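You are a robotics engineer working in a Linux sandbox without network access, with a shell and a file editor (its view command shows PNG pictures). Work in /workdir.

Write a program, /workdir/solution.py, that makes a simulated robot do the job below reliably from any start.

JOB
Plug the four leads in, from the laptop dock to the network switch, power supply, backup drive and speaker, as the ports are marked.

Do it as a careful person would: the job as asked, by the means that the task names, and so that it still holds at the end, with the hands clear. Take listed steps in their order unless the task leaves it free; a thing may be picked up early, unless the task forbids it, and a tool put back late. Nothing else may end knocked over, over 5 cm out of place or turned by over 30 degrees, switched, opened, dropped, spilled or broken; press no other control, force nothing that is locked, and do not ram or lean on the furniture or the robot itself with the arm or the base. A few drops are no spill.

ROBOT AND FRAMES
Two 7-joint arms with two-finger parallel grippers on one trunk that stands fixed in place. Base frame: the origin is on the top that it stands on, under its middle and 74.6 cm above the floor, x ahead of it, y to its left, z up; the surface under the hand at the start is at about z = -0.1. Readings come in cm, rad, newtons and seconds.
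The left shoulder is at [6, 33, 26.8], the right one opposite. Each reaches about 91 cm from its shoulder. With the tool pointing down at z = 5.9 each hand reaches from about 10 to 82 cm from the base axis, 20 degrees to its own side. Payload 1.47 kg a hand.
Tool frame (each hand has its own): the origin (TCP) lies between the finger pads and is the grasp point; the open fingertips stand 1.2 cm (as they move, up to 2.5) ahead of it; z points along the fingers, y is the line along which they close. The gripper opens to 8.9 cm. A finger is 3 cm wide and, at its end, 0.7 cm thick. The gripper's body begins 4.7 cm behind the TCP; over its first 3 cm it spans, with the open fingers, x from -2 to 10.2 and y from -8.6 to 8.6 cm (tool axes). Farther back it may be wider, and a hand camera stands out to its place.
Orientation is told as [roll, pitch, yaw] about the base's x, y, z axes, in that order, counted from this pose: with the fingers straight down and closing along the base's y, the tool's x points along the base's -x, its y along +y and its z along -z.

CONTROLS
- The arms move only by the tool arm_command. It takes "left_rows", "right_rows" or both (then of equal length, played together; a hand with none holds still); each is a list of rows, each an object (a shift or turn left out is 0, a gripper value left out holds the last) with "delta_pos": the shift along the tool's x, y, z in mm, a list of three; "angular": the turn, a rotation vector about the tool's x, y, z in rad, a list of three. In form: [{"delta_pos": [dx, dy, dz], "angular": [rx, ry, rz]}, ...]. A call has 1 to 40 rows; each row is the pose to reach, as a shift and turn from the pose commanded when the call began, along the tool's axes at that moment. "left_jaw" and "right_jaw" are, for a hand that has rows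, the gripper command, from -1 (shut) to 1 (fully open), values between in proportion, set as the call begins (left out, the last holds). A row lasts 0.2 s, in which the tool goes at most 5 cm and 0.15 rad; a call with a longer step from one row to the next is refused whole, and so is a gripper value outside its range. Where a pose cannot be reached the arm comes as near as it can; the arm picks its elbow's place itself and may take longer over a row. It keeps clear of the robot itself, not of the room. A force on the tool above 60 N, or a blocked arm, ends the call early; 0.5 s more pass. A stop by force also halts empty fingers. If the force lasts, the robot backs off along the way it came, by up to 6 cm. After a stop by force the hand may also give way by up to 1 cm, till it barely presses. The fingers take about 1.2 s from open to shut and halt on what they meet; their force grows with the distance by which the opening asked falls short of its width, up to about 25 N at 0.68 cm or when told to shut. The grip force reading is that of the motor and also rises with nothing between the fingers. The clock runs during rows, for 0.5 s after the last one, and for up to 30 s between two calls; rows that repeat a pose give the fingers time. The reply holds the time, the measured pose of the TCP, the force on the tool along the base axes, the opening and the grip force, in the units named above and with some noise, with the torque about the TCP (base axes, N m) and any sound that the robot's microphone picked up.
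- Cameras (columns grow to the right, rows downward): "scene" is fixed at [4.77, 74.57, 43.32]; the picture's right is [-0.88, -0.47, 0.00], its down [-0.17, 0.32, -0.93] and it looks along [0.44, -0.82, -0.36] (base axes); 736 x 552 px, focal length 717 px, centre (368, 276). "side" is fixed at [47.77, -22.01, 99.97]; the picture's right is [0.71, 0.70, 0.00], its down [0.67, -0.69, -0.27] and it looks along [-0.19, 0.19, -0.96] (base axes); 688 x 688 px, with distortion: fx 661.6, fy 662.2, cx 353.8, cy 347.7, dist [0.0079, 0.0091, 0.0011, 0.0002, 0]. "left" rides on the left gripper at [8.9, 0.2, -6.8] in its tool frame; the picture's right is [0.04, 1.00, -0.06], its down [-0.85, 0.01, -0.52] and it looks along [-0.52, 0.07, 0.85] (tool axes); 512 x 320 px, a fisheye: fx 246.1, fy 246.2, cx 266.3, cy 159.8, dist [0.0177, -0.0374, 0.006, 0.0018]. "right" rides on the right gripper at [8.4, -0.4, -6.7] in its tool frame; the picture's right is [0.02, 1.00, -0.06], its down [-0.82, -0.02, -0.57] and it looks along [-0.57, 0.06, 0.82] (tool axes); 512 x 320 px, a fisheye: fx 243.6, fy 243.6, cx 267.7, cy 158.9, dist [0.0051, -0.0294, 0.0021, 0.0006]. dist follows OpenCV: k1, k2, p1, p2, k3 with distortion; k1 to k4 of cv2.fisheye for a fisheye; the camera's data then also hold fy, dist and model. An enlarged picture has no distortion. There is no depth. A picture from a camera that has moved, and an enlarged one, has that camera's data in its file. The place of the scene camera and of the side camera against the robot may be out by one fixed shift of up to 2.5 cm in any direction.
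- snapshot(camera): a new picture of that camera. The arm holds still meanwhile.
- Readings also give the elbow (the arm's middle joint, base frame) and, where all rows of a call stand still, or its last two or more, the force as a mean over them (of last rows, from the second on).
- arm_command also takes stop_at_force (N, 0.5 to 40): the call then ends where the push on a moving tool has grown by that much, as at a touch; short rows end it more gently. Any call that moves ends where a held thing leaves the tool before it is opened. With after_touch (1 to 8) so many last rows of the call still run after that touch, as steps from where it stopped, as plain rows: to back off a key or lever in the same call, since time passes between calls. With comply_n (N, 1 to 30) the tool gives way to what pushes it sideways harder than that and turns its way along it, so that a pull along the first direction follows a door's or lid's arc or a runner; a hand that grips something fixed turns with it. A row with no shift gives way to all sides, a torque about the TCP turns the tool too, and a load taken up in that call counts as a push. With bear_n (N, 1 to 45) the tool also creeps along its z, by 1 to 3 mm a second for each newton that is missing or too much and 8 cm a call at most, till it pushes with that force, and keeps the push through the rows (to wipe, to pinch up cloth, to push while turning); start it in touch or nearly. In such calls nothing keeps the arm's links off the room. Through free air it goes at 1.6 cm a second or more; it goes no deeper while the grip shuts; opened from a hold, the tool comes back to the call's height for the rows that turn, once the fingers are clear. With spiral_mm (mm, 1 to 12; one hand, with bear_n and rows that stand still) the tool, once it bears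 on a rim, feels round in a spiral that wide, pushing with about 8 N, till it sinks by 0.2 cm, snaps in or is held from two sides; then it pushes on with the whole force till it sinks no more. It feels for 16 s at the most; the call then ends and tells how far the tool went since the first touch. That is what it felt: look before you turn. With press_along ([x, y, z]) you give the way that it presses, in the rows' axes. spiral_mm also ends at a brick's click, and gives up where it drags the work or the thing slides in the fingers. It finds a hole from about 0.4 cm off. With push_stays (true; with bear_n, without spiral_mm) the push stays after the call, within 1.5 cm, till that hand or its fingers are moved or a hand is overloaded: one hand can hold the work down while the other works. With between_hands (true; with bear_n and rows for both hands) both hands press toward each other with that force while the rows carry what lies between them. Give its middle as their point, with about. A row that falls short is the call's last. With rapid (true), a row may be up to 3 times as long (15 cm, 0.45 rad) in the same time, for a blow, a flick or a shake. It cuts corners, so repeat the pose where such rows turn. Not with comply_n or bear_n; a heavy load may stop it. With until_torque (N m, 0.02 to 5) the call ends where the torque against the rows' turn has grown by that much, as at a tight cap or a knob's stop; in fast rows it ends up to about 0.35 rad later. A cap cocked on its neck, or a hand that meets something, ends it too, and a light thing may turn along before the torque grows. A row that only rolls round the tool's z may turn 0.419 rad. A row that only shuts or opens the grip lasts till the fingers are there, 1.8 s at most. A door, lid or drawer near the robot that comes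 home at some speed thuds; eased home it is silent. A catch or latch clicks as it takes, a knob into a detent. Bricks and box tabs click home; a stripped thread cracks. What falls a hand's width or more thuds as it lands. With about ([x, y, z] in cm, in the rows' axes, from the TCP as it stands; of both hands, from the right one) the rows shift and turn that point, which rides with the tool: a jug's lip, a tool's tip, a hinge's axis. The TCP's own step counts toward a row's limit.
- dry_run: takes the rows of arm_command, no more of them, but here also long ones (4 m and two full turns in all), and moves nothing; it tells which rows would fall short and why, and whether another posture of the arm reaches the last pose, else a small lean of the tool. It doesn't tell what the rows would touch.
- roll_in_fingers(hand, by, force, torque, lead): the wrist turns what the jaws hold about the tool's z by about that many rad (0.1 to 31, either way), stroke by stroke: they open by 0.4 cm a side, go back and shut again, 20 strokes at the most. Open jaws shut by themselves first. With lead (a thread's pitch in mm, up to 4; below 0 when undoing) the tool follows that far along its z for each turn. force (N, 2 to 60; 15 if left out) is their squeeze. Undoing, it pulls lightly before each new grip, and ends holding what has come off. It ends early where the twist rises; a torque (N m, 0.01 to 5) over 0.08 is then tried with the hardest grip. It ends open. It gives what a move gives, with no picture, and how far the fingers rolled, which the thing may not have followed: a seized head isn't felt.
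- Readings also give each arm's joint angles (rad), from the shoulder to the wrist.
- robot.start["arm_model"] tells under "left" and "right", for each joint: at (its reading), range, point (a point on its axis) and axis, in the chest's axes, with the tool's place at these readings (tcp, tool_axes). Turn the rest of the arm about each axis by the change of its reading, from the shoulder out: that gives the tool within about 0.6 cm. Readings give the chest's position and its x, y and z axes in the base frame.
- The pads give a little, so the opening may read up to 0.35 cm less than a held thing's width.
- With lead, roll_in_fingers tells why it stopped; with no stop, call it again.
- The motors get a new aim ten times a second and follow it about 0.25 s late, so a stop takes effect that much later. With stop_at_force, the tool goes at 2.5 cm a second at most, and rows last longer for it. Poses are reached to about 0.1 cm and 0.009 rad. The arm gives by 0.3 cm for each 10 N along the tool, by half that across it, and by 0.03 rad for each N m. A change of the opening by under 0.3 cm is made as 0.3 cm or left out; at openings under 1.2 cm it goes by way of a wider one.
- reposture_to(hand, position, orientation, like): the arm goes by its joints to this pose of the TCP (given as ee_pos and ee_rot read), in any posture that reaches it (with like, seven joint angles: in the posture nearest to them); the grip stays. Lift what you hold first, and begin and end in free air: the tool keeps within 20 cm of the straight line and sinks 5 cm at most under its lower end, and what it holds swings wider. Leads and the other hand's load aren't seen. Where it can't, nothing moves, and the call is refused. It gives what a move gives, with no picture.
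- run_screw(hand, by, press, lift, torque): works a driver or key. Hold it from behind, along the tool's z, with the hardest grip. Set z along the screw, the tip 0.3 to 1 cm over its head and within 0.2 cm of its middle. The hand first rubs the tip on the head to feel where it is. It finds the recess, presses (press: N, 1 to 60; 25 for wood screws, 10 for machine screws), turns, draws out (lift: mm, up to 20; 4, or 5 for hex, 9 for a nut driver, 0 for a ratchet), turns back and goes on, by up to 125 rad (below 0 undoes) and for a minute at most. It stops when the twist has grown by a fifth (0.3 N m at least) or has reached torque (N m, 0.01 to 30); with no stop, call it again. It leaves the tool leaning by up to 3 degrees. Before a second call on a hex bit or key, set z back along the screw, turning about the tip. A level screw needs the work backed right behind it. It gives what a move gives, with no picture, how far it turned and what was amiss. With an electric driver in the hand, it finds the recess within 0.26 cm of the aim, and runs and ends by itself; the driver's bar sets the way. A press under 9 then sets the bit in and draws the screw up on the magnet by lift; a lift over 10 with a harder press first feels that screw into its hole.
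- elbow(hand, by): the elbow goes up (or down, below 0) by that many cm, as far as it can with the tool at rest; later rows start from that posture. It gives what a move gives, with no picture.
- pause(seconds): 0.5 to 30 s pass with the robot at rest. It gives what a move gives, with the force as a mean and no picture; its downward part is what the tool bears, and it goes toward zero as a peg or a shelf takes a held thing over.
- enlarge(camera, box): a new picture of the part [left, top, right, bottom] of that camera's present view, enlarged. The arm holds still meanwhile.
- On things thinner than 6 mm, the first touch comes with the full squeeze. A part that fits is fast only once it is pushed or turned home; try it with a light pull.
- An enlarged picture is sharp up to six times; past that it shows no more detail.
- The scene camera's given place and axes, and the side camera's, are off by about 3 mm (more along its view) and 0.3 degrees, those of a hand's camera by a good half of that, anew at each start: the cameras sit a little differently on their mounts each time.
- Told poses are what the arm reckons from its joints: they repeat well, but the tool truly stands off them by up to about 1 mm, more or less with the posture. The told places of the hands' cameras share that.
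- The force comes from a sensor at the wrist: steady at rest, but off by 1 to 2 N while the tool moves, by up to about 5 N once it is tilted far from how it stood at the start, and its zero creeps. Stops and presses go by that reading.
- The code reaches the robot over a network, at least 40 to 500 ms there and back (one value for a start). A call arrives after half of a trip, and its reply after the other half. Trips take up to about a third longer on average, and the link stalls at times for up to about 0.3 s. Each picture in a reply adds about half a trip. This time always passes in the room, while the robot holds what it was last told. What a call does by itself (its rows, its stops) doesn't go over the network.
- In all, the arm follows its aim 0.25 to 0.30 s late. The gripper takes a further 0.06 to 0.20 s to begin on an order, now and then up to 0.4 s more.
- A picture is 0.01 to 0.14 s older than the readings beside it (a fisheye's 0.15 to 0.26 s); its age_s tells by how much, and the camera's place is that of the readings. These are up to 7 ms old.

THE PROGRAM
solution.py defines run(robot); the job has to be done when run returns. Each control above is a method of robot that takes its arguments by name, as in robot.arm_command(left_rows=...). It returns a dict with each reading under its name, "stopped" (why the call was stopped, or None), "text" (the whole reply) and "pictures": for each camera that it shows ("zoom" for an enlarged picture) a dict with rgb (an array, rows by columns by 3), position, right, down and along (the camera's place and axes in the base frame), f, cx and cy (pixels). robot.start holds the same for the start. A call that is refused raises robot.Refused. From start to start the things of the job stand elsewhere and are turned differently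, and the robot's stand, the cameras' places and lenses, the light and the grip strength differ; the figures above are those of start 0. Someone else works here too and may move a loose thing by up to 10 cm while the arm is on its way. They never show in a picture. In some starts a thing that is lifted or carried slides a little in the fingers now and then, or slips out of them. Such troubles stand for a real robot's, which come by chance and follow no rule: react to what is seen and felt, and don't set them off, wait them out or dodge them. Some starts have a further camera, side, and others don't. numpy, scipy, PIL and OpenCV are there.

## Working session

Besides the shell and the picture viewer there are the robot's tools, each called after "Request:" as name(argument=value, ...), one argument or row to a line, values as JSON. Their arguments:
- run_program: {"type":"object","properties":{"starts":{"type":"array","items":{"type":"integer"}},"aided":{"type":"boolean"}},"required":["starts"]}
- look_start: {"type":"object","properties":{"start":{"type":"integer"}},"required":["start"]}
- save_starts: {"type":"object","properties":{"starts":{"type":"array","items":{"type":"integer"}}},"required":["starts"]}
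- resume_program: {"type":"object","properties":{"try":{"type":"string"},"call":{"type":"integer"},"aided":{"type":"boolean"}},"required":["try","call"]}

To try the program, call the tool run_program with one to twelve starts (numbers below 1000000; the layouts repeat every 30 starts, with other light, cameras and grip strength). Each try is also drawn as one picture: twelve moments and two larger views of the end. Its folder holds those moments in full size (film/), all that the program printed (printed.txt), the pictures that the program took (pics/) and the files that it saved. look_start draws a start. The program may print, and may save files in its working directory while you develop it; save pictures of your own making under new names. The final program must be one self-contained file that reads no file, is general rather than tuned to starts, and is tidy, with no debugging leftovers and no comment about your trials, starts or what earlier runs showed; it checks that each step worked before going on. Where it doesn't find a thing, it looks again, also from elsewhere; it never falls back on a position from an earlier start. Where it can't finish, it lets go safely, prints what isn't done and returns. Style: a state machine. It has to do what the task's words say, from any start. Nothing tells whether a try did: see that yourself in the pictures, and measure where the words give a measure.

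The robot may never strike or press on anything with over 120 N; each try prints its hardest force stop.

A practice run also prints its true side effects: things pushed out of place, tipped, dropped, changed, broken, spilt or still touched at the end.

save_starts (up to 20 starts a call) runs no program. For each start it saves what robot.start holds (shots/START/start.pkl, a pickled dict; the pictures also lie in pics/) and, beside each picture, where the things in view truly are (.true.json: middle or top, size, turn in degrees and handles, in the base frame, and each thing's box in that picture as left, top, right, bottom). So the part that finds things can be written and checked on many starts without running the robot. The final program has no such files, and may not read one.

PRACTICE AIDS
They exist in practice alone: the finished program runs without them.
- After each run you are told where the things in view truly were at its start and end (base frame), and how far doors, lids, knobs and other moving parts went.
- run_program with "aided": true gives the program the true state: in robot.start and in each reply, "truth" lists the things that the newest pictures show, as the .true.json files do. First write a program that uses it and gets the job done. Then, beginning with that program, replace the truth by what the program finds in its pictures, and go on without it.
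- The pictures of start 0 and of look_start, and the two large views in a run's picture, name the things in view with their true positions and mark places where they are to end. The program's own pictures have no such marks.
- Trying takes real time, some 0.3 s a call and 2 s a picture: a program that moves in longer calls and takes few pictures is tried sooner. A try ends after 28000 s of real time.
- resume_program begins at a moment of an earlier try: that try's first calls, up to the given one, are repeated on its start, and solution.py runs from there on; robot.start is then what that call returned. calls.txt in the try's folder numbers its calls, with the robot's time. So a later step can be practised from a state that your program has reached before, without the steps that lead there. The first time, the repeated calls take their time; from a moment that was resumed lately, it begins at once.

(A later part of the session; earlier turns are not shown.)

```bash
cd /workdir && ls && wc -l parts/*.py && cat parts/p6_job.py
```

```text
build.sh
dev
out
parts
pics
runs
shots
solution.py
start0
  214 parts/p1_geometry.py
  138 parts/p2_ports.py
  227 parts/p3_plugs.py
  143 parts/p4_hand.py
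  144 parts/p5_desk.py
  442 parts/p6_job.py
 1308 total
# -------------------------------------------------------------------- the job

class State(Enum):
    GET_READY = auto()
    READ_PORTS = auto()
    TAKE_STOCK = auto()
    FIND_PLUG = auto()
    GAUGE_PORT = auto()
    SIGHT_PLUG = auto()
    FREE_PLUG = auto()
    PICK = auto()
    CARRY = auto()
    PUSH_HOME = auto()
    CHECK_SEAT = auto()
    REGRIP = auto()
    RECOVER = auto()
    WITHDRAW = auto()
    DONE = auto()


TRIES = 8                   # for a port, in each round
ROUNDS = 3
PLAY = 1.0                  # of the open fingers round what they take
SKIM = 0.06                 # the fingers lengthen by this as they shut
ENTERED = 0.28              # a tip's depth from which it is surely in the port
TOUCH = 3.5
PUSHES = 18, 26, 34, 42


class Job:
    """The state machine: each state is a method that returns the next state."""

    def __init__(self, robot):
        self.robot = robot
        self.hands = [Hand(robot, name) for name in ("left", "right")]
        self.hand = self.hands[0]       # the one at work; the other rests
        self.desk = None
        self.port = self.plug = self.grip = None        # those being worked with
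        self.taken_at = None            # the pose in which the hand took what it holds
        self.awkward = []               # places at which taking a plug failed
        self.mistaken = []              # places at which a closer look showed no plug
        self.unchecked = []             # ports to be looked at
        self.round = 1

    def run(self):
        state = State.GET_READY
        while state is not State.DONE:
            try:
                state = getattr(self, state.name.lower())()
            except (Setback, self.robot.Refused) as trouble:
                print(f"{state.name.lower()}: {trouble}")
                state = self.after_setback(state)
        self.report()

    def after_setback(self, state):
        if state is State.WITHDRAW:
            return State.DONE
        if self.desk is None:
            return State.WITHDRAW
        return State.TAKE_STOCK if state is State.RECOVER else State.RECOVER

    def report(self):
        if self.desk is None:
            print("Not done: the ports were not found, so no lead is plugged in.")
            return
        for port in self.desk.ports:
            if not port.plugged:
                print(f"Not done: the {port.lead.name} lead is not plugged into the {port.device}.")

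    # ---- moving the hands

    def use(self, hand):
        if hand is not self.hand:
            self.travel(FOLDED[self.hand.name][0])
            self.hand = hand
        return hand

    def nearest_hands(self, *points):
        return sorted(self.hands, key=lambda hand: max(level_distance(points, SHOULDERS[hand.name])))

    def choose_hand(self, *poses):
        """Put the nearest hand that reaches these poses to work; False if neither does."""
        return any(self.use(hand).reaches(*poses) for hand in self.nearest_hands(*poses))

    def travel(self, pose, opening=FULL_OPENING):
        """Take the empty hand to a pose, or as near as it gets."""
        hand = self.hand
        if self.desk is None:
            return hand.move(pose, opening=opening)
        points = hand_points(FULL_OPENING) if min(opening, hand.opening) > 8 else opening_hand()
        return hand.move(*self.desk.route(hand.pose, pose, points), opening=opening)

    def look_from(self, point, yaw, slant, distance):
        """Bring the camera over a point; where that is out of reach, it looks from farther back."""
        hand, lean = self.hand, max(slant - 0.55, 0)
        poses = [self.desk.viewpoint(hand, point, yaw, slant + back, distance, lean + back) for back in (0, 0.15, 0.3)]
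        self.travel(next((pose for pose in poses if stretch(hand, pose) < 0), poses[-1]))

    def straddle(self, pose, width):
        """Lower the fingers to this pose, astride something of that width."""
        if not self.travel(self.desk.room_over(pose, 3), width + PLAY):
            raise Setback("the hand did not get over the lead")
        self.hand.set_opening(width + PLAY)
        return self.hand.move(pose, step=0.24, guard=2 * TOUCH)

    def shut_on(self, narrowest, widest):
        self.hand.set_opening(0)
        self.taken_at = self.hand.pose
        if not narrowest < self.hand.opening < widest:
            raise Setback(f"the fingers shut to {self.hand.opening} cm")

    def reach_down(self, pose, width):
        """Set the fingers on the desk at this pose, astride something of that width."""
        hand = self.hand
        if self.straddle(shifted(pose, 0.7 * UP), width):
            hand.move(shifted(pose, -0.6 * UP), step=0.1, guard=TOUCH)
        over_desk = hand.pose[2] + SKIM - pose[2]
        if over_desk > 0.2:
            raise Setback("the fingers came down on something")
        self.desk.felt(self.desk.height + over_desk)
        hand.shift(SKIM * UP)

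    def release(self):
        """Open the fingers a little and draw them out upward, till they have room to open fully."""
        hand = self.hand
        if self.taken_at is not None:
            hand.set_opening(hand.opening + PLAY + 0.2)
            self.taken_at = None
        hand.move(self.desk.room_over(hand.pose, 5 if hand.pose[2] < self.desk.height + 8 else 0), step=1.2)

    # ---- the states

    def get_ready(self):
        for hand in self.hands:
            hand.take_posture(DRAWN_BACK)
        for hand in self.hands:
            hand.take_posture(FOLDED)
            hand.calibrate()
        return State.READ_PORTS

    def read_ports(self):
        """Go along the row of devices until both ports of every lead are read."""
        ports = []

        def row_at(y):
            mouths = np.array([port.mouth for port in ports])
            if len(ports) < 2 or np.ptp(mouths[:, 1]) < 8:
                return 45.0
            return np.clip(np.polyval(np.polyfit(mouths[:, 1], mouths[:, 0], 1), y), 33, 58)

        for y in (-7, -24, 12, 32, 50, 41, 22, 3, -16, -25, -2):
            hand = self.use(self.hands[y < 0])
            self.travel(make_pose([row_at(y) - 7, y, 19.5], 0.0, 0.15))
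            for aside in (y - 11, y, y + 11):
                for port in find_ports(hand.look([row_at(aside), aside, 3.5], 8)):
                    rivals = [p for p in ports if level_distance(p.mouth, port.mouth) < 3]
                    if all(port.match > rival.match for rival in rivals):
                        ports = [p for p in ports if p not in rivals] + [port]
            pairs = [sorted((p for p in ports if p.lead is lead), key=lambda p: -p.match)[:2] for lead in LEADS]
            if all(len(pair) == 2 for pair in pairs):
                self.desk = Desk(pairs)
                return State.TAKE_STOCK
        raise Setback("not all ports could be read")

    def waiting(self):
        return [port for port in self.desk.ports if not port.plugged and port.tries < TRIES * self.round]

    def take_stock(self):
        """Go on with the leads.  All ports are looked over after each round, and when a plug is heard to pop out."""
        along_the_row = sorted(self.desk.ports, key=lambda port: port.mouth[1])
        for hand in self.hands:
            if "pop" in hand.heard:
                hand.heard, self.unchecked = "", along_the_row
        if self.unchecked:
            self.port = self.unchecked.pop(0)
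            return State.CHECK_SEAT
        if self.waiting():
            return State.FIND_PLUG
        if self.round == ROUNDS or self.round > 1 and all(port.plugged for port in along_the_row):
            return State.WITHDRAW
        self.round, self.unchecked = self.round + 1, along_the_row
        return State.TAKE_STOCK

    def lookouts(self, lead):
        """Spots to search, and how to look: before the lead's ports, then among the devices and farther off."""
        first, second = (port.mouth for port in sorted(self.desk.ends(lead), key=lambda port: port.plugged))
        across = unit(second - first)
        for before, inward, slant, distance in ((10, 4, 0.3, 33), (2, 2, 0.1, 33), (22, 6, 0.15, 33),
                                                (-10, 0, 0.3, 24), (6, 15, 0.1, 33), (9, -8, 0.2, 33)):
            for mouth in (first + inward * across, second - inward * across):
                yield self.desk.before(mouth, before), slant, distance

    def survey(self, spot, slant=0.2, distance=30):
        self.use(self.nearest_hands(spot)[0])
        self.look_from(spot, self.desk.yaw, slant, distance)
        return self.desk.chart(self.hand, spot, 15)

    def loose_plugs(self, lead, chart):
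        """The lead's plugs that lie in the chart, each checked in a picture of its own."""
        desk, found = self.desk, []
        for guess in chart.plugs(lead)[:4]:
            is_mains = desk.local(guess.middle)[0] > 6 and lead.is_black
            if not is_mains:
                found += desk.chart(self.hand, guess.along(-0.8), 5.5).plugs(lead)
        for plug in found:
            plug.match -= 0.1 * sum(level_distance(plug.middle, place) < 1.5 for place in self.mistaken)
        return [plug for plug in found if plug.match > LIKELY]

    def cord_end(self, lead):
        """Where a hidden plug must be: follow the cord from the other plug until it goes out of sight."""
        start = next((plug_at(port) for port in self.desk.ends(lead) if port.plugged), None)
        end = None
        for _ in range(5 if start else 0):
            cord = self.survey(self.desk.under(start.along(-8))).cord(start)
            if len(cord) < 14:
                break
            start, end = plug_ending(lead, cord[-10], cord[-6]), plug_ending(lead, cord[-1], cord[-5])
        if end is None:
            raise Setback(f"no loose {lead.name} plug is to be seen")
        return end

    def find_plug(self):
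        """Take the next lead that is not in yet, and choose one of its plugs and the port for it."""
        waiting = self.waiting()
        lead = waiting[0].lead
        waiting[0].tries += 1
        ports = [port for port in self.desk.ends(lead) if not port.plugged]
        plugs = []
        for lookout in self.lookouts(lead):
            plugs = distinct(plugs + self.loose_plugs(lead, self.survey(*lookout)))[:len(ports)]
            if plugs and plugs[0].match > SURE:
                plugs = [plug for plug in plugs if plug.match > SURE]
                break
        plugs = plugs or [self.cord_end(lead)]
        pairs = min((list(zip(order, plugs)) for order in permutations(ports)),
                    key=lambda pairs: sum(level_distance(port.mouth, plug.middle) ** 2 for port, plug in pairs))
        self.port, self.plug = min(pairs, key=lambda pair: (pair[0] not in waiting, ports.index(pair[0])))
        self.grip = self.desk.grip_for(self.port)
        return State.GAUGE_PORT

    def room_for_fingers(self):
        return self.desk.clearance(self.grip.pose(self.plug), hand_points(self.plug.lead.body[1] + PLAY))

    def gauge_port(self):
        """Choose the hand, and measure the port from near by with that hand's own camera."""
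        port, plug = self.port, self.plug
        if (not plug.match or self.room_for_fingers() < 0 or abs(wrap(plug.yaw - port.yaw)) > 2.0
                or not self.choose_hand(self.grip.pose(plug), self.desk.seated_pose(port, self.grip))):
            return State.FREE_PLUG
        for turned in (0.0, 0.4, -0.4):
            self.look_from(port.mouth, port.yaw + turned, 0.72, 19)
            near = [seen for seen in find_ports(self.hand.look(port.mouth + UP, 4))
                    if seen.lead is port.lead and np.linalg.norm(seen.mouth - port.mouth) < 1.5]
            if near:
                port.mouth[:2] = near[0].mouth[:2]
                break
        return State.SIGHT_PLUG

    def close_up(self):
        """Find the chosen plug anew from straight above, for it may have been moved."""
        for _ in range(3):
            last = self.plug
            self.look_from(last.middle, self.desk.yaw + np.clip(wrap(last.yaw - self.desk.yaw), -1.2, 1.2), 0.25, 18)
            chart = self.desk.chart(self.hand, last.along(-0.8), 5.5)
            plugs = chart.plugs(last.lead)
            if not plugs:
                break
            self.plug = max(plugs, key=lambda plug: plug.match - 0.05 * level_distance(plug.middle, last.middle))
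            if level_distance(self.plug.middle, last.middle) < 1.5 and abs(wrap(self.plug.yaw - last.yaw)) < 0.4:
                return chart
        self.mistaken.append(self.plug.middle)
        raise Setback(f"the {self.plug.lead.name} plug is not where it was seen")

    def sight_plug(self):
        """Go on to take the plug only if the fingers have room beside it."""
        chart = self.close_up()
        plug, width = self.plug, self.plug.lead.body[1]
        tips = from_tool(self.grip.pose(plug), [0, 0, FINGER_END])
        if (self.room_for_fingers() < 0.35
                or chart.clutter(plug.lead, tips, plug.yaw, FINGER_HALF + 0.1, width / 2 + 1.35) > 0.4
                or any(level_distance(plug.middle, place) < 1.0 for place in self.awkward)):
            return State.FREE_PLUG
        return State.PICK

    def holds(self, chart, cord):
        """Ways to pinch the plug or its cord that have room: cost, pose, length from the plug, width."""
        plug, desk = self.plug, self.desk
        ways = [(grip.pose(plug), 0.0, plug.lead.body[1]) for grip in (*GRIPS[:2], Grip(0.3, 0.12)) if plug.match]
        for k in range(3, min(len(cord) - 3, 36)):
            x, y, _ = cord[k - 3] - cord[k + 3]
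            yaw = np.arctan2(y, x)
            pose = make_pose(cord[k - 2:k + 3].mean(0) + UP * FINGER_END, yaw if abs(yaw) < 2.0 else wrap(yaw + np.pi))
            ways.append((pose, level_distance(plug.middle, plug.tail) + k * CORD_STEP, 2 * CORD_RADIUS))
        for pose, length, width in ways:
            tips = from_tool(pose, [0, 0, FINGER_END])
            if abs(pose[5]) < 2.2 and desk.clearance(pose, hand_points(width + PLAY + 0.3)) > 0.35:
                cost = (length + 30 * chart.clutter(plug.lead, tips, pose[5], FINGER_HALF + 0.3, width / 2 + 1.6)
                        + 8 * sum(level_distance(tips, place) < 1.5 for place in self.awkward))
                yield cost, pose, length, width

    def free_place(self, chart, cord, length):
        """Where to lay the plug: bare desk before its port, within the reach of its cord."""
        plug, desk = self.plug, self.desk
        tied = any(port.plugged for port in desk.ends(plug.lead))
        slack = 0.85 * (len(cord) * CORD_STEP - max(length - 2.4, 0))
        front = desk.before(self.port.mouth, 10)

        def cost(place):
            strain = level_distance(place.along(-max(length, 2.4) - 1.5), cord[-1]) - slack
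            return (6 * chart.clutter(plug.lead, place.middle, place.yaw, 3.2, 3.2)
                    + 6 * (1 - chart.read(chart.seen, place.middle[None])[0]) + 3 * tied * max(strain, 0)
                    + 3 * max(3.5 - level_distance(place.middle, plug.middle), 0)
                    + 0.3 * level_distance(place.middle, plug.middle) + 0.4 * level_distance(place.middle, front)
                    + 3 * cramp(self.grip.pose(place)) + abs(wrap(place.yaw - plug.yaw)) + 1.5 * abs(place.yaw - desk.yaw))

        places = [Plug(plug.lead, desk.before(self.port.mouth, before) + aside * leftward(desk.yaw), desk.yaw + turned, 1)
                  for before in range(7, 20, 2) for aside in range(-10, 13, 2) for turned in (-1.2, -0.8, -0.4, 0, 0.5)]
        return next(place for place in sorted(places, key=cost)
                    if desk.clearance(self.grip.pose(place), hand_points(3.0)) > 1.3)

    def free_plug(self):
        """Move a plug that cannot be taken as it lies to a free place, by its body or its cord."""
        desk, chart = self.desk, self.survey(self.plug.along(-4))
        self.plug = next((p for p in chart.plugs(self.plug.lead) if level_distance(p.middle, self.plug.middle) < 1.0), self.plug)
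        cord = chart.cord(self.plug)
        holds = sorted(self.holds(chart, cord), key=lambda hold: hold[0])
        for hand, (_, taking, length, width) in product(self.nearest_hands(self.plug.middle), holds):
            if not self.use(hand).reaches(taking):
                continue
            place = self.free_place(chart, cord, length)
            if length:
                reverse = np.pi * np.sign(taking[5]) * (ahead(taking[5]) @ (self.plug.middle - taking[:3]) < 0)
                laying = make_pose(place.along(-length) + UP * FINGER_END, np.clip(place.yaw + reverse, -2.0, 2.0))
            else:
                laying = pose_putting(to_tool(taking, desk.under(self.plug.middle)), place.middle, place.yaw, -taking[4])
            if hand.reaches(taking, laying):
                break
        else:
            self.mistaken.append(self.plug.middle)
            raise Setback(f"there is no room to take the {self.plug.lead.name} lead")
        self.awkward.append(from_tool(taking, [0, 0, FINGER_END]))
        self.reach_down(taking, width + 0.3)
        self.shut_on(max(width - 0.3, 0.1), width + 0.45)
        points = hand_points(width) if length else np.vstack([hand_points(width), to_tool(hand.pose, plug_points(self.plug))])
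        over = shifted(laying, 1.5 * (ahead(place.yaw) + UP))
        if not hand.move(*desk.route(hand.pose, over, points, lowest=4.5), shifted(laying, 0.3 * UP), step=0.5, guard=6):
            raise Setback(f"the {self.plug.lead.name} lead caught on the way")
        self.release()
        self.awkward.clear()
        return State.TAKE_STOCK

    def pick(self):
        plug, width = self.plug, self.grip.width(self.plug.lead)
        self.awkward.append(plug.middle)
        self.reach_down(self.grip.pose(plug), max(width, 1.0))
        self.shut_on(width - 0.2, width + 0.17)
        self.awkward.pop()
        return State.CARRY

    def carry(self):
        """Bring the plug's tip before the port."""
        hand, port, plug = self.hand, self.port, self.plug
        goal = shifted(self.desk.seated_pose(port, self.grip), -(port.lead.tip + 0.8) * ahead(port.yaw))
        points = np.vstack([hand_points(plug.lead.body[1]), to_tool(self.taken_at, plug_points(plug))])
        if not hand.move(*self.desk.route(hand.pose, goal, points), step=1.0, guard=8):
            raise Setback(f"the {plug.lead.name} plug did not get to its port")
        hand.move(goal)
        if hand.opening < self.grip.width(plug.lead) - 0.25:
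            raise Setback(f"the {plug.lead.name} plug slipped from the fingers")
        return State.PUSH_HOME

    def push_home(self):
        """Feel the tip into the port, and push ever harder until it snaps in."""
        hand, port = self.hand, self.port
        inward, seated = ahead(port.yaw), self.desk.seated_pose(port, self.grip)
        tip = to_tool(seated, port.mouth + port.lead.tip * inward)

        def depth():
            return (from_tool(hand.pose, tip) - port.mouth) @ inward

        def snapped(earlier=hand.heard.count("snap")):
            return hand.heard.count("snap") > earlier

        hand.move(shifted(seated, 0.3 * inward), step=0.1, guard=TOUCH)
        hand.press(10 * inward, tip, give=2)
        if depth() < ENTERED and not snapped():
            hand.press(10 * inward, tip, spiral_mm=4)
        for force in PUSHES:
            hand.press(force * inward, tip)
            if snapped():
                port.plugged, port.push = True, force
            if snapped() or depth() < ENTERED or port.plugged and force > port.push:
                break
        hand.shift(0.6 * inward, step=0.06, guard=TOUCH)        # the last bit; after its stop the arm eases off
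        is_second_grip = self.grip not in GRIPS
        if not port.plugged and (depth() < ENTERED or is_second_grip):
            hand.move(shifted(seated, -(port.lead.tip + 1.0) * inward), step=0.2, guard=35)
            raise Setback(f"the {port.lead.name} plug did not go home")
        self.release()
        return State.TAKE_STOCK if is_second_grip else State.CHECK_SEAT

    def check_seat(self):
        """Look at a port from above.  A plug counts as home only if it has both felt and looked so."""
        port, home = self.port, plug_at(self.port)
        if level_distance(port.mouth, self.hand.pose) > 6:
            self.use(self.nearest_hands(port.mouth)[0])
        self.look_from(home.middle, port.yaw, 0.25, 18)
        standoff = self.desk.chart(self.hand, home.along(-1.5), 5.0, port).standoff(home)
        if standoff is None and not port.plugged or standoff is not None and standoff < 0.22 and port.plugged:
            return State.TAKE_STOCK
        self.plug = plug_at(port, standoff or 0.0)
        return State.REGRIP

    def regrip(self):
        """Take a plug that sits in its port by the boot, where the fingers can push on its shoulders."""
        port, (length, width, _) = self.port, self.port.lead.body
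        self.grip = Grip(length, 0.13, 0.6)
        behind = self.plug.front - port.mouth - 0.25 * ahead(port.yaw)
        taking = shifted(self.desk.seated_pose(port, self.grip), behind)
        if not self.choose_hand(taking) or not self.straddle(taking, width):
            raise Setback(f"the hand did not get round the {port.lead.name} plug")
        was_plugged, port.plugged = port.plugged, False
        self.shut_on(0.2, width + 0.2)
        port.plugged = was_plugged
        self.taken_at = shifted(taking, -6 * ahead(port.yaw) - 1.6 * UP)
        return State.PUSH_HOME

    def recover(self):
        """Lay down what the hand holds where it was taken, and lift the hand clear."""
        hand = self.hand
        if self.taken_at is not None and hand.opening > 0.2 and hand.pose[2] > self.taken_at[2] + 0.5:
            hand.move(*self.desk.route(hand.pose, shifted(self.taken_at, 0.2 * UP), hand_points(2.0)), step=1.0, guard=6)
        self.release()
        return State.TAKE_STOCK

    def withdraw(self):
        self.travel(FOLDED[self.hand.name][0])
        return State.DONE


def run(robot):
    Job(robot).run()
```

```bash
cd /workdir && cat parts/p4_hand.py parts/p5_desk.py
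```

```text
# ------------------------------------------------------------------ the hands

# Straight edges of a fully open finger, in the tool frame.
FINGER_EDGES = np.array([
    [(1.1, 4.45, 1.09), (-1.0, 4.45, 1.09)],        # the pad's end
    [(-1.43, 4.45, 0.6), (-1.43, 4.45, -1.1)],        # the pad's front
    [(1.55, 5.21, 0.85), (1.55, 5.21, -0.45)],        # the back of the plate behind it
    [(1.45, 4.85, 1.17), (1.45, 5.15, 1.17)],         # that plate's end
])


def camera_error(views, pose):
    """How far a hand's camera sits off its told place, from its views of the two fingers."""
    offsets = np.arange(-0.66, 0.67, 0.02)
    errors = np.stack(np.meshgrid(offsets, offsets, offsets), -1).reshape(-1, 3)
    across = np.arange(-1.0, 1.0, 0.01)
    score = -0.5 * (errors ** 2).sum(1)
    for view, side in zip(views, (-1, 1)):
        for first, last in from_tool(pose, FINGER_EDGES * [1, side, 1]):
            normal = unit(np.cross(first - view.eye, last - view.eye))
            strip = view.sample(np.sqrt(view.rgb), np.linspace(first, last, 40) + across[:, None, None] * normal)
            step = np.linalg.norm(np.gradient(blur(strip, 1.6), axis=0), axis=2)
            score += np.interp(errors @ -(normal @ tool_axes(pose)), across, (step / (step + 0.3)).mean(1))
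    return errors[score.argmax()]


class Setback(Exception):
    """A step did not work out."""


# Poses with their joint angles.  Each arm draws back, and then folds its wrist over so that the last
# joint is in mid-range while the hand faces ahead.  Both elbows stand to the left, away from the wall.
DRAWN_BACK = {"left": (make_pose([29, 34, 32], 1.0), [-2.6, 0.87, 2.7, 2.46, -0.3, 1.55, -2.1]),
              "right": (make_pose([28, -24, 32], -1.0), [0.02, -0.87, 0.23, 2.45, 0.17, 1.56, -1.98])}
FOLDED = {"left": (make_pose([26, 38, 28], 0.0), [-2.39, 0.57, 2.52, 2.31, 2.81, -1.33, 0.3]),
          "right": (make_pose([25, -23, 28], 0.0), [-0.92, -0.77, 0.78, 2.32, -2.63, -1.44, -0.37])}
SHOULDERS = {"left": np.array([6.0, 33.0, 26.8]), "right": np.array([6.0, -33.0, 26.8])}


def cramp(pose):
    """By how much the wrist comes nearer to a shoulder than is comfortable."""
    wrist = from_tool(pose, [0, 0, -24.7])
    return max(0.0, *(23 - level_distance(wrist, shoulder) for shoulder in SHOULDERS.values()))


def stretch(hand, pose):
    """By how much the wrist is farther out than it can hold the tool upright."""
    wrist = from_tool(pose, [0, 0, -24.7]) - SHOULDERS[hand.name]
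    return np.hypot(max(level_distance(wrist, UP) - 33, 0), wrist[2] - 5) - 26


class Hand:
    """One arm with its gripper and camera."""

    def __init__(self, robot, name):
        self.robot, self.name = robot, name
        self.heard = ""
        self.note(robot.start)
        self.lens = View(robot.start["pictures"][name])
        self.eye = to_tool(self.pose, self.lens.eye)
        self.eye_axes = self.lens.axes @ tool_axes(self.pose)
        self.eye_error = np.zeros(3)

    def note(self, reply):
        self.pose = np.array([*reply[self.name + "_ee_pos"], *reply[self.name + "_ee_rot"]], float)
        self.elbow, self.joints = reply[self.name + "_elbow"], reply[self.name + "_joint angles"]
        self.opening = reply[self.name + "_opening"]
        self.heard += "".join(line for line in reply["text"].splitlines() if line.startswith("heard"))
        return reply

    def rows(self, poses):
        return {self.name + "_rows": [
            {"delta_pos": (10 * to_tool(self.pose, pose[:3])).tolist(),
             "angular": Rotation.from_matrix(tool_axes(self.pose).T @ tool_axes(pose)).as_rotvec().tolist()}
            for pose in poses]}

    def command(self, poses, opening=None, **options):
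        if opening is not None:
            options[self.name + "_jaw"] = 2 * opening / FULL_OPENING - 1
        return self.note(self.robot.arm_command(**self.rows(poses), **options))

    def reaches(self, *poses):
        """Whether it can come down to each of these poses in turn."""
        way = [pose for low in poses for pose in (shifted(low, 6 * UP), low)]
        return "fall short" not in self.robot.dry_run(**self.rows(way))["text"]

    def move(self, *poses, step=4.0, opening=None, guard=None):
        """Go through the poses; False if a push of guard newtons or the arm's reach ends it early."""
        path = [self.pose]
        for pose in poses:
            change = pose - path[-1]
            count = np.ceil(max(np.linalg.norm(change[:3]) / step, np.linalg.norm(change[3:]) / 0.12))
            path += [*np.linspace(path[-1], pose, int(count) + 1)[1:], pose]
        options = {"stop_at_force": guard} if guard else {}
        for first in range(1, len(path), 40):
            part = path[first:first + 40]
            reply = self.command(part, opening, **options)
            if reply["stopped"] or np.linalg.norm((part[-1] - self.pose) * [1, 1, 1, 10, 10, 10]) > 0.9:
                return False
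        self.mind_elbow()
        return True

    def press(self, force, point, give=30, **options):
        """Push with this force at a point of the tool, giving way to more than so many newtons from the side."""
        self.command([self.pose] * 7, bear_n=round(np.linalg.norm(force), 1), comply_n=give, about=point.tolist(),
                     press_along=(unit(force) @ tool_axes(self.pose)).tolist(), **options)

    def mind_elbow(self):
        """Keep the wrist folded, for once it straightens out the elbow swings over to the wall."""
        shoulder = SHOULDERS[self.name]
        to_left = np.cross(unit(self.pose[:3] - shoulder), self.elbow - shoulder)[2]
        if self.joints[5] > -0.5 and to_left > 1.5:
            self.note(self.robot.elbow(hand=self.name, by=-3))

    def shift(self, by, **options):
        return self.move(shifted(self.pose, by), **options)

    def set_opening(self, opening):
        self.command([self.pose] * 3, opening)

    def take_posture(self, postures):
        pose, joints = postures[self.name]
        self.note(self.robot.reposture_to(hand=self.name, position=pose[:3].tolist(),
                                          orientation=pose[3:].tolist(), like=joints))

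    def look(self, point, radius):
        """An enlarged view of what lies within the radius of the point."""
        local = self.eye_axes @ (to_tool(self.pose, point) - self.eye)
        middle = self.lens.centre + self.lens.focal * np.arccos(unit(local)[2]) * unit(local[:2] + 1e-9)
        half = min(round(self.lens.focal * np.arctan(radius / np.linalg.norm(local))), 125)
        col, row = np.clip(middle, half, np.array(self.lens.grey.shape[::-1]) - half).astype(int).tolist()
        reply = self.robot.enlarge(camera=self.name, box=[col - half, row - half, col + half, row + half])
        return View(reply["pictures"]["zoom"], tool_axes(self.pose) @ self.eye_error)

    def calibrate(self):
        self.set_opening(FULL_OPENING)
        views = [self.look(from_tool(self.pose, [0.3, 4.6 * side, 0.8]), 2.3) for side in (-1, 1)]
        self.eye_error = self.eye_error + camera_error(views, self.pose)

    def solids(self):
        """The corners of the gripper's parts that stand in its camera's view."""
        return [from_tool(self.pose, box_points(np.array(low) - 0.1, np.array(high) + 0.1, 1e3))
                for low, high in hand_boxes(self.opening) if high[2] > -4.0]
# ------------------------------------------------------------------- the desk

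@dataclass(frozen=True)
class Grip:
    """A way for the fingers to stand astride a plug's body or boot."""
    gap: float              # from its front to theirs
    lean: float
    depth: float = 0.0      # by which they reach below it

    def pose(self, plug, roll=0.0):
        from_heel = [self.gap + 2 * FINGER_HALF * np.cos(self.lean), 0, plug.lead.body[2] / 2 + self.depth]
        front = [FINGER_HALF, 0, FINGER_END] + to_tool(make_pose(np.zeros(3), 0, self.lean), from_heel)
        return pose_putting(front, plug.front, plug.yaw, self.lean, roll)

    def width(self, lead):
        return lead.body[1] if self.gap < lead.body[0] else BOOT_WIDTH


GRIPS = Grip(0.5, 0.0), Grip(1.15, 0.0), Grip(3.1, 0.1)      # the later ones for taller devices


def plug_points(plug):
    half = np.array(plug.lead.body) / 2
    return plug.middle + box_points(-half, half + [plug.lead.tip, 0, 0], 1.0) @ level_axes(plug.yaw)


def plug_at(port, gap=0.0):
    """A plug on a port's axis, its body this far from the device."""
    return Plug(port.lead, port.mouth - ahead(port.yaw) * (gap + port.lead.body[0] / 2), port.yaw, 1.0)


def plug_ending(lead, end, earlier):
    """A supposed plug at the end of a cord that comes from an earlier point."""
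    x, y, _ = end - earlier
    yaw = np.arctan2(y, x)
    return Plug(lead, end + ahead(yaw) * (lead.body[0] / 2 + BOOT) + UP * lead.body[2] / 2, yaw, 0.0)


class Desk:
    """The row of devices with its ports, and the room that it leaves for the hands."""

    def __init__(self, pairs):
        """Pairs: the two ports of each lead.  The dock's are those that stand closest together."""
        on_dock = min(product(*pairs), key=lambda ports: np.std([port.mouth[1] for port in ports]))
        self.ports = [port for pair in pairs for port in sorted(pair, key=lambda p: p not in on_dock)]
        for port in self.ports:
            port.device = DOCK if port in on_dock else port.lead.device
        x, y, z = np.array([port.mouth for port in self.ports]).T
        self.yaw = -np.arctan(np.polyfit(y, x, 1)[0])
        for port in self.ports:
            port.yaw = self.yaw
        self.origin = np.mean([port.mouth for port in on_dock], 0)
        self.touches = []
        self.set_height(np.median(z) - PORT_HEIGHT)
        sideways = [self.local(port.mouth)[1] for port in self.ports]
        self.span = min(sideways), max(sideways)

    def under(self, point):
        return np.append(point[:2], self.height)

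    def local(self, points):
        """Behind the devices' faces, to the left of the dock's middle and over the desk."""
        return (points - self.origin) @ level_axes(self.yaw).T

    def before(self, point, distance):
        return self.under(point) - ahead(self.yaw) * distance

    def ends(self, lead):
        return [port for port in self.ports if port.lead is lead]

    def is_desk(self, points):
        behind, sideways, _ = np.moveaxis(self.local(points), -1, 0)
        return (behind < 19) & (points[..., 0] > 0) & (sideways > self.span[0] - 24) & (sideways < self.span[1] + 16)

    def blocks(self, but=None):
        """What stands on the desk: devices, the plugs in their ports (but this one) and the robot."""
        blocks = [Block(self.origin, self.yaw, DOCK_SIZE), Block(self.under([-10, 0]), 0.0, (18, 16, 10))]
        blocks += [Block(self.under(shoulder - [8.3, 0, 0]), 0.0, (16.6, 16.6, 1.2)) for shoulder in SHOULDERS.values()]
        for port in self.ports:
            if port.device != DOCK:
                blocks.append(Block(self.under(port.mouth), self.yaw, port.lead.device_size))
            if port.plugged and port is not but:
                length, width, height = port.lead.body
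                blocks.append(Block(plug_at(port).tail - UP * height / 2, self.yaw, (length + BOOT, width, height)))
        return blocks

    def clearance(self, pose, points, but=None):
        """Between these points of the tool and whatever stands in the way of them from above."""
        points = from_tool(pose, points)
        behind, sideways, _ = self.local(points).T
        gaps = [19 - behind.max(), sideways.min() - self.span[0] + 24]
        for block in self.blocks(but):
            if level_distance(block.foot, pose) < 36:
                gaps.append(block.distance(np.maximum(points, [-np.inf, -np.inf, block.foot[2] + 0.3])).min())
        return min(gaps)

    def route(self, start, goal, points, lowest=7.0):
        """Up, across and down to the goal, no higher than these points of the tool need."""
        margin = min(1.2, *(self.clearance(end, points) - 0.1 for end in (start, goal)))
        for height in self.height + np.arange(lowest, 23.0):
            first, second = (shifted(end, UP * max(height - end[2], 0)) for end in (start, goal))
            count = 2 + int(level_distance(start, goal) / 1.5 + np.linalg.norm(goal[3:] - start[3:]) / 0.2)
            if all(self.clearance(pose, points) > margin for pose in np.linspace(first, second, count)):
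                return first, second, goal
        raise Setback("no clear way")

    def grip_for(self, port):
        """The first grip that leaves the hand clear of the port's device."""
        return max(GRIPS, key=lambda grip: min(self.clearance(grip.pose(plug_at(port)), hand_points(1.5), port), 0.3))

    def room_over(self, pose, least):
        """The lowest pose over this one in which the hand has room to open."""
        poses = [shifted(pose, UP * rise) for rise in range(least, 24)]
        return next((pose for pose in poses if self.clearance(pose, opening_hand()) > 0.6), poses[-1])

    def seated_pose(self, port, grip):
        """The hand with a plug home in the port; a round plug is rolled as far as the arm needs."""
        rolls = np.linspace(0, 0.7, 8) if port.lead.is_round else [0.0]
        return min((grip.pose(plug_at(port), roll) for roll in rolls), key=cramp)

    def felt(self, height):
        """Go by the height at which the fingers have touched the desk."""
        self.touches.append(height)
        self.set_height(np.percentile(self.touches, 30))

    def set_height(self, height):
        self.height = self.origin[2] = height
        for port in self.ports:
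            port.mouth[2] = height + PORT_HEIGHT

    def viewpoint(self, hand, point, yaw, slant, distance, lean):
        """A pose whose camera looks down at the point, slanting ahead, from as near as there is room."""
        sight = ahead(yaw) * np.sin(slant) - UP * np.cos(slant)
        for further in range(20):
            pose = pose_putting(hand.eye, point - sight * (distance + further), yaw, lean)
            if self.clearance(pose, hand_points(FULL_OPENING)) > 1.2:
                return pose
        raise Setback("no room to look")

    def chart(self, hand, point, radius, port=None):
        """Map the desk round a point, or the level of the plug in a port."""
        hiding = hand.solids() + [block.corners(0.05) for block in self.blocks(but=port)]
        level = port.mouth[2] - 0.55 if port else self.height
        return DeskMap(hand.look(point, radius), level, hiding, self.is_desk, 0.1 if radius > 9 else 0.04)
```

```bash
cd /workdir && cat parts/p1_geometry.py; cat dev/spy.py dev/p.sh build.sh
```

```text
"""Plug the four leads in between the laptop dock and the devices beside it.

The hand cameras read the labels over the ports and find the plugs.  Each plug
is pinched by its body, felt into its port, pushed home and tried with a light
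pull.  Lengths are in cm, angles in rad and forces in N, in the base frame.
"""
from dataclasses import dataclass
from enum import Enum, auto
from functools import lru_cache
from itertools import permutations, product

import cv2
import numpy as np
from scipy import ndimage
from scipy.optimize import least_squares, minimize
from scipy.spatial.transform import Rotation

# ------------------------------------------------------------------ geometry

UP = np.array([0.0, 0.0, 1.0])
FINGERS_DOWN = np.diag([-1.0, 1.0, -1.0])
CORNERS = np.array([(x, y, z) for x in (-1, 1) for y in (-1, 1) for z in (-1, 1)], float)


def ahead(yaw):
    return np.array([np.cos(yaw), np.sin(yaw), 0.0])


def leftward(yaw):
    return ahead(yaw + np.pi / 2)


def level_axes(yaw):
    """Rows: ahead, left and up of something that faces this way."""
    return np.array([ahead(yaw), leftward(yaw), UP])


def wrap(angle):
    return (angle + np.pi) % (2 * np.pi) - np.pi


def unit(vector):
    return vector / np.linalg.norm(vector)


def level_distance(a, b):
    return np.linalg.norm(np.asarray(a)[..., :2] - np.asarray(b)[..., :2], axis=-1)


def make_pose(position, yaw, lean=0.0, roll=0.0):
    """The position and orientation of a tool that faces yaw, its wrist leant back and rolled to the left."""
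    return np.append(position, Rotation.from_euler("yxz", [-lean, -roll, yaw]).as_euler("xyz"))


def shifted(pose, shift):
    return pose + np.append(shift, [0, 0, 0])


def tool_axes(pose):
    """Columns: the tool's x, y and z."""
    return Rotation.from_euler("xyz", pose[3:]).as_matrix() @ FINGERS_DOWN


def from_tool(pose, points):
    return pose[:3] + np.asarray(points) @ tool_axes(pose).T


def to_tool(pose, points):
    return (points - pose[:3]) @ tool_axes(pose)


def pose_putting(tool_point, place, *angles):
    """The pose that brings this point of the tool to that place."""
    return make_pose(place - from_tool(make_pose(np.zeros(3), *angles), tool_point), *angles)


def blur(image, sigma):
    return cv2.GaussianBlur(image, (0, 0), sigma) if sigma > 0.3 else image


def box_points(low, high, spacing):
    """A lattice of points on the faces of a box."""
    ticks = [np.linspace(a, b, int(np.ceil((b - a) / spacing)) + 1) for a, b in zip(low, high)]
    points = np.stack(np.meshgrid(*ticks), -1).reshape(-1, 3)
    return points[((points == low) | (points == high)).any(1)]


class View:
    """An enlarged, undistorted picture with its camera."""

    def __init__(self, picture, correction=0.0):
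        self.rgb = np.asarray(picture["rgb"], np.float32)
        self.grey = self.rgb.mean(2)
        self.eye = np.asarray(picture["position"], float) + correction
        self.axes = np.array([picture[k] for k in ("right", "down", "along")], float)
        self.focal = picture["f"]
        self.centre = np.array([picture["cx"], picture["cy"]])

    def project(self, points):
        local = (points - self.eye) @ self.axes.T
        return local[..., :2] / np.maximum(local[..., 2:], 0.1) * self.focal + self.centre

    def shows(self, points, margin=0):
        pixels = self.project(points)
        return ((pixels >= margin) & (pixels < np.array(self.grey.shape[::-1]) - 1 - margin)).all(-1)

    def at_height(self, pixels, z):
        flat = (np.asarray(pixels, float) - self.centre) / self.focal
        rays = flat @ self.axes[:2] + self.axes[2]
        return self.eye + rays * (z - self.eye[2]) / np.minimum(rays[..., 2:], -0.2)

    def smoothed(self, image, point, cell):
        """The image, blurred for sampling on a grid of this cell size near the point."""
        return blur(image, 0.4 * cell * self.focal / np.linalg.norm(point - self.eye))

    def sample(self, image, points):
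        pixels = self.project(points).astype(np.float32)
        return cv2.remap(image, pixels, None, cv2.INTER_LINEAR, borderMode=cv2.BORDER_REPLICATE)


# ---------------------------------------------------------------- the things

@dataclass(frozen=True)
class Lead:
    """A kind of lead, with its plugs, its ports and the device at its far end."""
    name: str
    device: str
    device_size: tuple      # depth, width, height
    label: str
    letter_height: float
    hole: tuple             # width, height
    body: tuple             # the plug's length, width, height
    tip: float              # length of the part that enters the port
    is_round: bool
    hue: tuple              # weights of log red, green, blue that set it off from the desk

    @property
    def is_black(self):
        return max(self.hue) < 0


LEADS = (
    Lead("network", "network switch", (6.6, 9.4, 5.5), "NET", 0.778, (1.29, 0.92),
         (2.8, 1.5, 1.3), 1.3, False, (0.7, 0.3, -1.0)),
    Lead("power", "power supply", (11.0, 7.8, 5.5), "POWER", 0.599, (0.67, 0.67),
         (3.0, 1.2, 1.2), 0.9, True, (-0.34, -0.33, -0.33)),
    Lead("drive", "backup drive", (12.5, 6.2, 10.0), "DRIVE", 0.748, (1.32, 0.57),
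         (3.0, 1.7, 1.0), 0.9, False, (-0.8, -0.2, 1.0)),
    Lead("sound", "speaker", (8.5, 8.8, 15.1), "SOUND", 0.630, (0.47, 0.47),
         (2.8, 1.2, 1.2), 1.4, True, (-0.6, 1.0, -0.4)),
)
DOCK = "laptop dock"
DOCK_SIZE = (7.5, 19.4, 6.1)
PORT_HEIGHT = 3.0           # over the desk
LABEL_RISE = 1.72           # from a port's middle to its label's
RIM = 0.06
BOOT, BOOT_WIDTH = 0.9, 0.6   # the sleeve between a plug and its cord
CORD_RADIUS = 0.2


@dataclass
class Block:
    """An upright box, given by the middle of its lower front edge."""
    foot: np.ndarray
    yaw: float
    size: tuple

    def corners(self, margin=0.0):
        depth, width, height = self.size
        low, high = np.array([0, -width / 2, 0]), np.array([depth, width / 2, height])
        return self.foot + box_points(low - margin, high + margin, 1e3) @ level_axes(self.yaw)

    def distance(self, points):
        """From its faces; below zero inside."""
        half = np.array(self.size) / 2
        beyond = abs((points - self.foot) @ level_axes(self.yaw).T - half * [1, 0, 1]) - half
        return np.linalg.norm(np.maximum(beyond, 0), axis=-1) + np.minimum(beyond.max(-1), 0)


FULL_OPENING = 8.9
FINGER_HALF = 1.55          # half a finger's width
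FINGER_THICK = 0.75
FINGER_END = 2.48           # ahead of the TCP, when nearly shut


def hand_boxes(opening):
    """The gripper as boxes (low, high) in its tool frame."""
    inner = opening / 2
    back = 1.3 * (opening / FULL_OPENING) ** 2
    one_side = [
        ((-FINGER_HALF, inner, -1.6 - back), (FINGER_HALF, inner + FINGER_THICK, FINGER_END - back)),
        ((-0.9, inner, -1.6 - back), (0.9, inner + 1.25, 1.9 - back)),
        ((-1.4, inner, -2.6 - back), (1.4, inner + 1.8, -1.2 - back)),
        ((-1.4, 0.5, -4.7), (1.4, inner + 3.2, -2.6 - back)),
        ((-0.8, 4.0, -7.7), (0.8, min(inner + 5.4, 8.6), -4.0)),
    ]
    other_side = [((a[0], -b[1], a[2]), (b[0], -a[1], b[2])) for a, b in one_side]
    return one_side + other_side + [
        ((-2.25, -5.1, -7.7), (2.3, 5.1, -4.7)),         # body
        ((-3.2, -5.1, -12.0), (3.2, 5.1, -7.7)),
        ((-4.2, -5.3, -24.0), (4.2, 5.3, -12.0)),
        ((-5.35, -2.6, -12.2), (-3.0, 2.6, -7.7)),      # housing on its front
        ((7.6, -2.2, -10.2), (11.6, 2.2, -5.9)),        # camera
    ]


@lru_cache(maxsize=None)
def hand_points(opening):
    return np.vstack([box_points(np.array(low), np.array(high), 0.8 if high[2] > -4.5 else 1.6)
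                      for low, high in hand_boxes(opening)])


def opening_hand():
    return np.vstack([hand_points(opening) for opening in (2.0, FULL_OPENING)])


# ======== development wrapper ========
import pickle as _pk, time as _t, traceback as _tb
np.set_printoptions(precision=2,suppress=True,linewidth=200)
_out=open('trace.txt','w'); _print=print; _msgs=[]
def print(*a,**k):
    _print(*a,**k,file=_out)
    if _tb.extract_stack()[-2].name in('run','report'): _msgs.append(' '.join(map(str,a)))
class Spy:
    def __init__(s,r): s.r=r; s.start=r.start; s.Refused=r.Refused; s.n=0; s.log=[]; s.state=''; s.clock=0; s.truth=None; s.seq=''
    def __getattr__(s,name):
        def f(**k):
            s.n+=1; o=getattr(s.r,name)(**k); s.clock=o.get('clock',s.clock)
            if name=='enlarge':
                q=dict(o['pictures']['zoom']); h=[h for h in s.job.hands if h.name==k['camera']][0]
                s.truth=o.get('truth'); q.update(rgb=cv2.imencode('.jpg',q['rgb'],[1,97])[1],tag=s.state,cam=h.name,pose=h.pose,open=h.opening,err=h.eye_error,truth=s.truth,n=s.n); s.log.append(q)
            elif name=='dry_run':
                if 'short' in o['text']: print('   dry',o['text'][:170])
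            else:
                h='left' if 'left_rows' in k or k.get('hand')=='left' else 'right'
                ex=[l[:150] for l in o['text'].split('\n') if not l.startswith(('left','right','chest','clock','truth','hardest','stops so'))]
                d=s.job.desk; p=np.array(o[h+'_ee_pos']); F=np.array(o[h+'_wrist_force'])
                if d and s.state in('carry','push_home'):
                    p=level_axes(d.yaw)@(p-d.seated_pose(s.job.port,s.job.grip)[:3]); F=level_axes(d.yaw)@F
                print('   ',s.n,h[0],p,np.array(o[h+'_ee_rot']),F,o[h+'_opening'],*[a[0].replace('s','g')+str(b) for a,b in k.items() if a in('bear_n','stop_at_force','by','spiral_mm')],'E%.0f J%.1f,%.1f'%(o[h+'_elbow'][1],o[h+'_joint angles'][3],o[h+'_joint angles'][5]) if h=='right' else '',*ex)
            return o
        return f
def _wrap(cls,name,after):
    g=getattr(cls,name)
    def f(self,*a,**k):
        o=g(self,*a,**k); after(self,o,*a,**k); return o
    setattr(cls,name,f)
def _pl(p): return f'{p.lead.name[0]} {p.middle[:2]} {p.yaw:.2f} m{p.match:.2f}'
def run(robot):
    S=Spy(robot); job=S.job=Job(S); t0=_t.process_time()
    for st in State:
        if st.name!='DONE':
            def mk(n,g):
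                def f():
                    S.state=n; p=job.port; S.seq+={'free_plug':'F','regrip':'R','pick':'.'}.get(n,'')+(p.lead.name[0] if n=='push_home' else '')
                    if n=='find_plug' and (S.clock>LIMIT or S.n>900): return State.WITHDRAW
                    print(f'== {n} call {S.n} t {S.clock:.0f} pic {len(S.log)}',*((p.lead.name,p.device) if p and n!='find_plug' else ()))
                    o=g()
                    if n=='get_ready': print('  cam',[h.eye_error for h in job.hands])
                    if n=='read_ports' and ONLY:
                        for k,q in enumerate(job.desk.ports): q.tries=0 if k in ONLY else 99
                        job.round=ROUNDS
                    if n=='read_ports': print('  desk',job.desk.height,job.desk.yaw,job.desk.origin,np.array([[*job.desk.local(p.mouth),p.match] for p in job.desk.ports]).T)
                    if n=='pick': print('  touch',np.array(job.desk.touches))
                    return o
                return f
            setattr(job,st.name.lower(),mk(st.name.lower(),getattr(job,st.name.lower())))
    def ch(self,o,hand,point,radius,port=None):
        S.log[-1]['chart']=dict(hiding=hand.solids()+[b.corners(.05) for b in self.blocks(but=port)],desk=o.desk,cell=o.cell,origin=self.origin,yaw=self.yaw,span=self.span,seat=port and (port.lead.name,port.mouth),lead=job.plug and job.plug.lead.name)
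        o.pic=len(S.log)-1
    _wrap(Desk,'chart',ch)
    _wrap(DeskMap,'plugs',lambda m,o,lead:_tb.extract_stack()[-3].name in('<listcomp>','plugs') or print('  pic',m.pic,*map(_pl,o),sep=' | '))
    _wrap(DeskMap,'standoff',lambda m,o,home:print('  seat',home.lead.name,o and round(o,2)))
    _wrap(DeskMap,'cord',lambda m,o,*a:S.log[m.pic].update(cord=o))
    _wrap(DeskMap,'clutter',lambda m,o,*a:S.state=='sight_plug' and print('  clutter %.2f'%o))
    g_=find_ports
    def fp(v):
        o=g_(v)
        if S.state=='gauge_port': print('  gauge',*[(p.lead.name,job.desk.local(p.mouth),round(p.match,2)) for p in o if p.lead is job.port.lead])
        return o
    globals()['find_ports']=fp
    try: job.run()
    finally:
        print('END t %.0f cpu %.0f'%(S.clock,_t.process_time()-t0))
        if job.desk: print('WANT',*['%.1f,%.1f'%tuple(plug_at(p).along((p.lead.tip-BOOT)/2)[:2]) for p in job.desk.ports],'z%.1f'%(job.desk.height+3))
        _print(S.seq); _print('; '.join(f'{m} x{_msgs.count(m)}' for m in dict.fromkeys(_msgs)).replace(' x1;',';')); _out.close()
        _pk.dump(S.log,open('log.pkl','wb'))
#!/bin/bash
# p.sh run from to
sed -E 's/hardest press of base, trunk or arm so far: ([0-9]+) N//; s/stops so far: [0-9]+, the hardest at [0-9]+ N//; s/stopped in row ([0-9]+) \((left|right) hand\): /STOP\1 /; s/the force on the tool changed by as much.*/touch/; s/; the commanded pose.*//; s/.stop_at_force.: /g/; s/the (left|right) tool went since the first touch/went/; s/ +/ /g; s/\{\}//' /workdir/runs/${1/_/_start}/trace.txt | sed -n "${2:-1},${3:-\$}p"
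#!/bin/bash
cd /workdir
python - "$@" <<'P'
import glob,sys
s='\n\n'.join(open(f).read().rstrip('\n')+'\n' for f in sorted(glob.glob('parts/p*.py')))
if len(sys.argv)>1: s+=open('dev/spy.py').read()+'\nONLY=None; LIMIT=1000\n'+'\n'.join(sys.argv[2:])
compile(s,'solution.py','exec'); open('solution.py','w').write(s); print(s.count('\n'),'lines')
P
```

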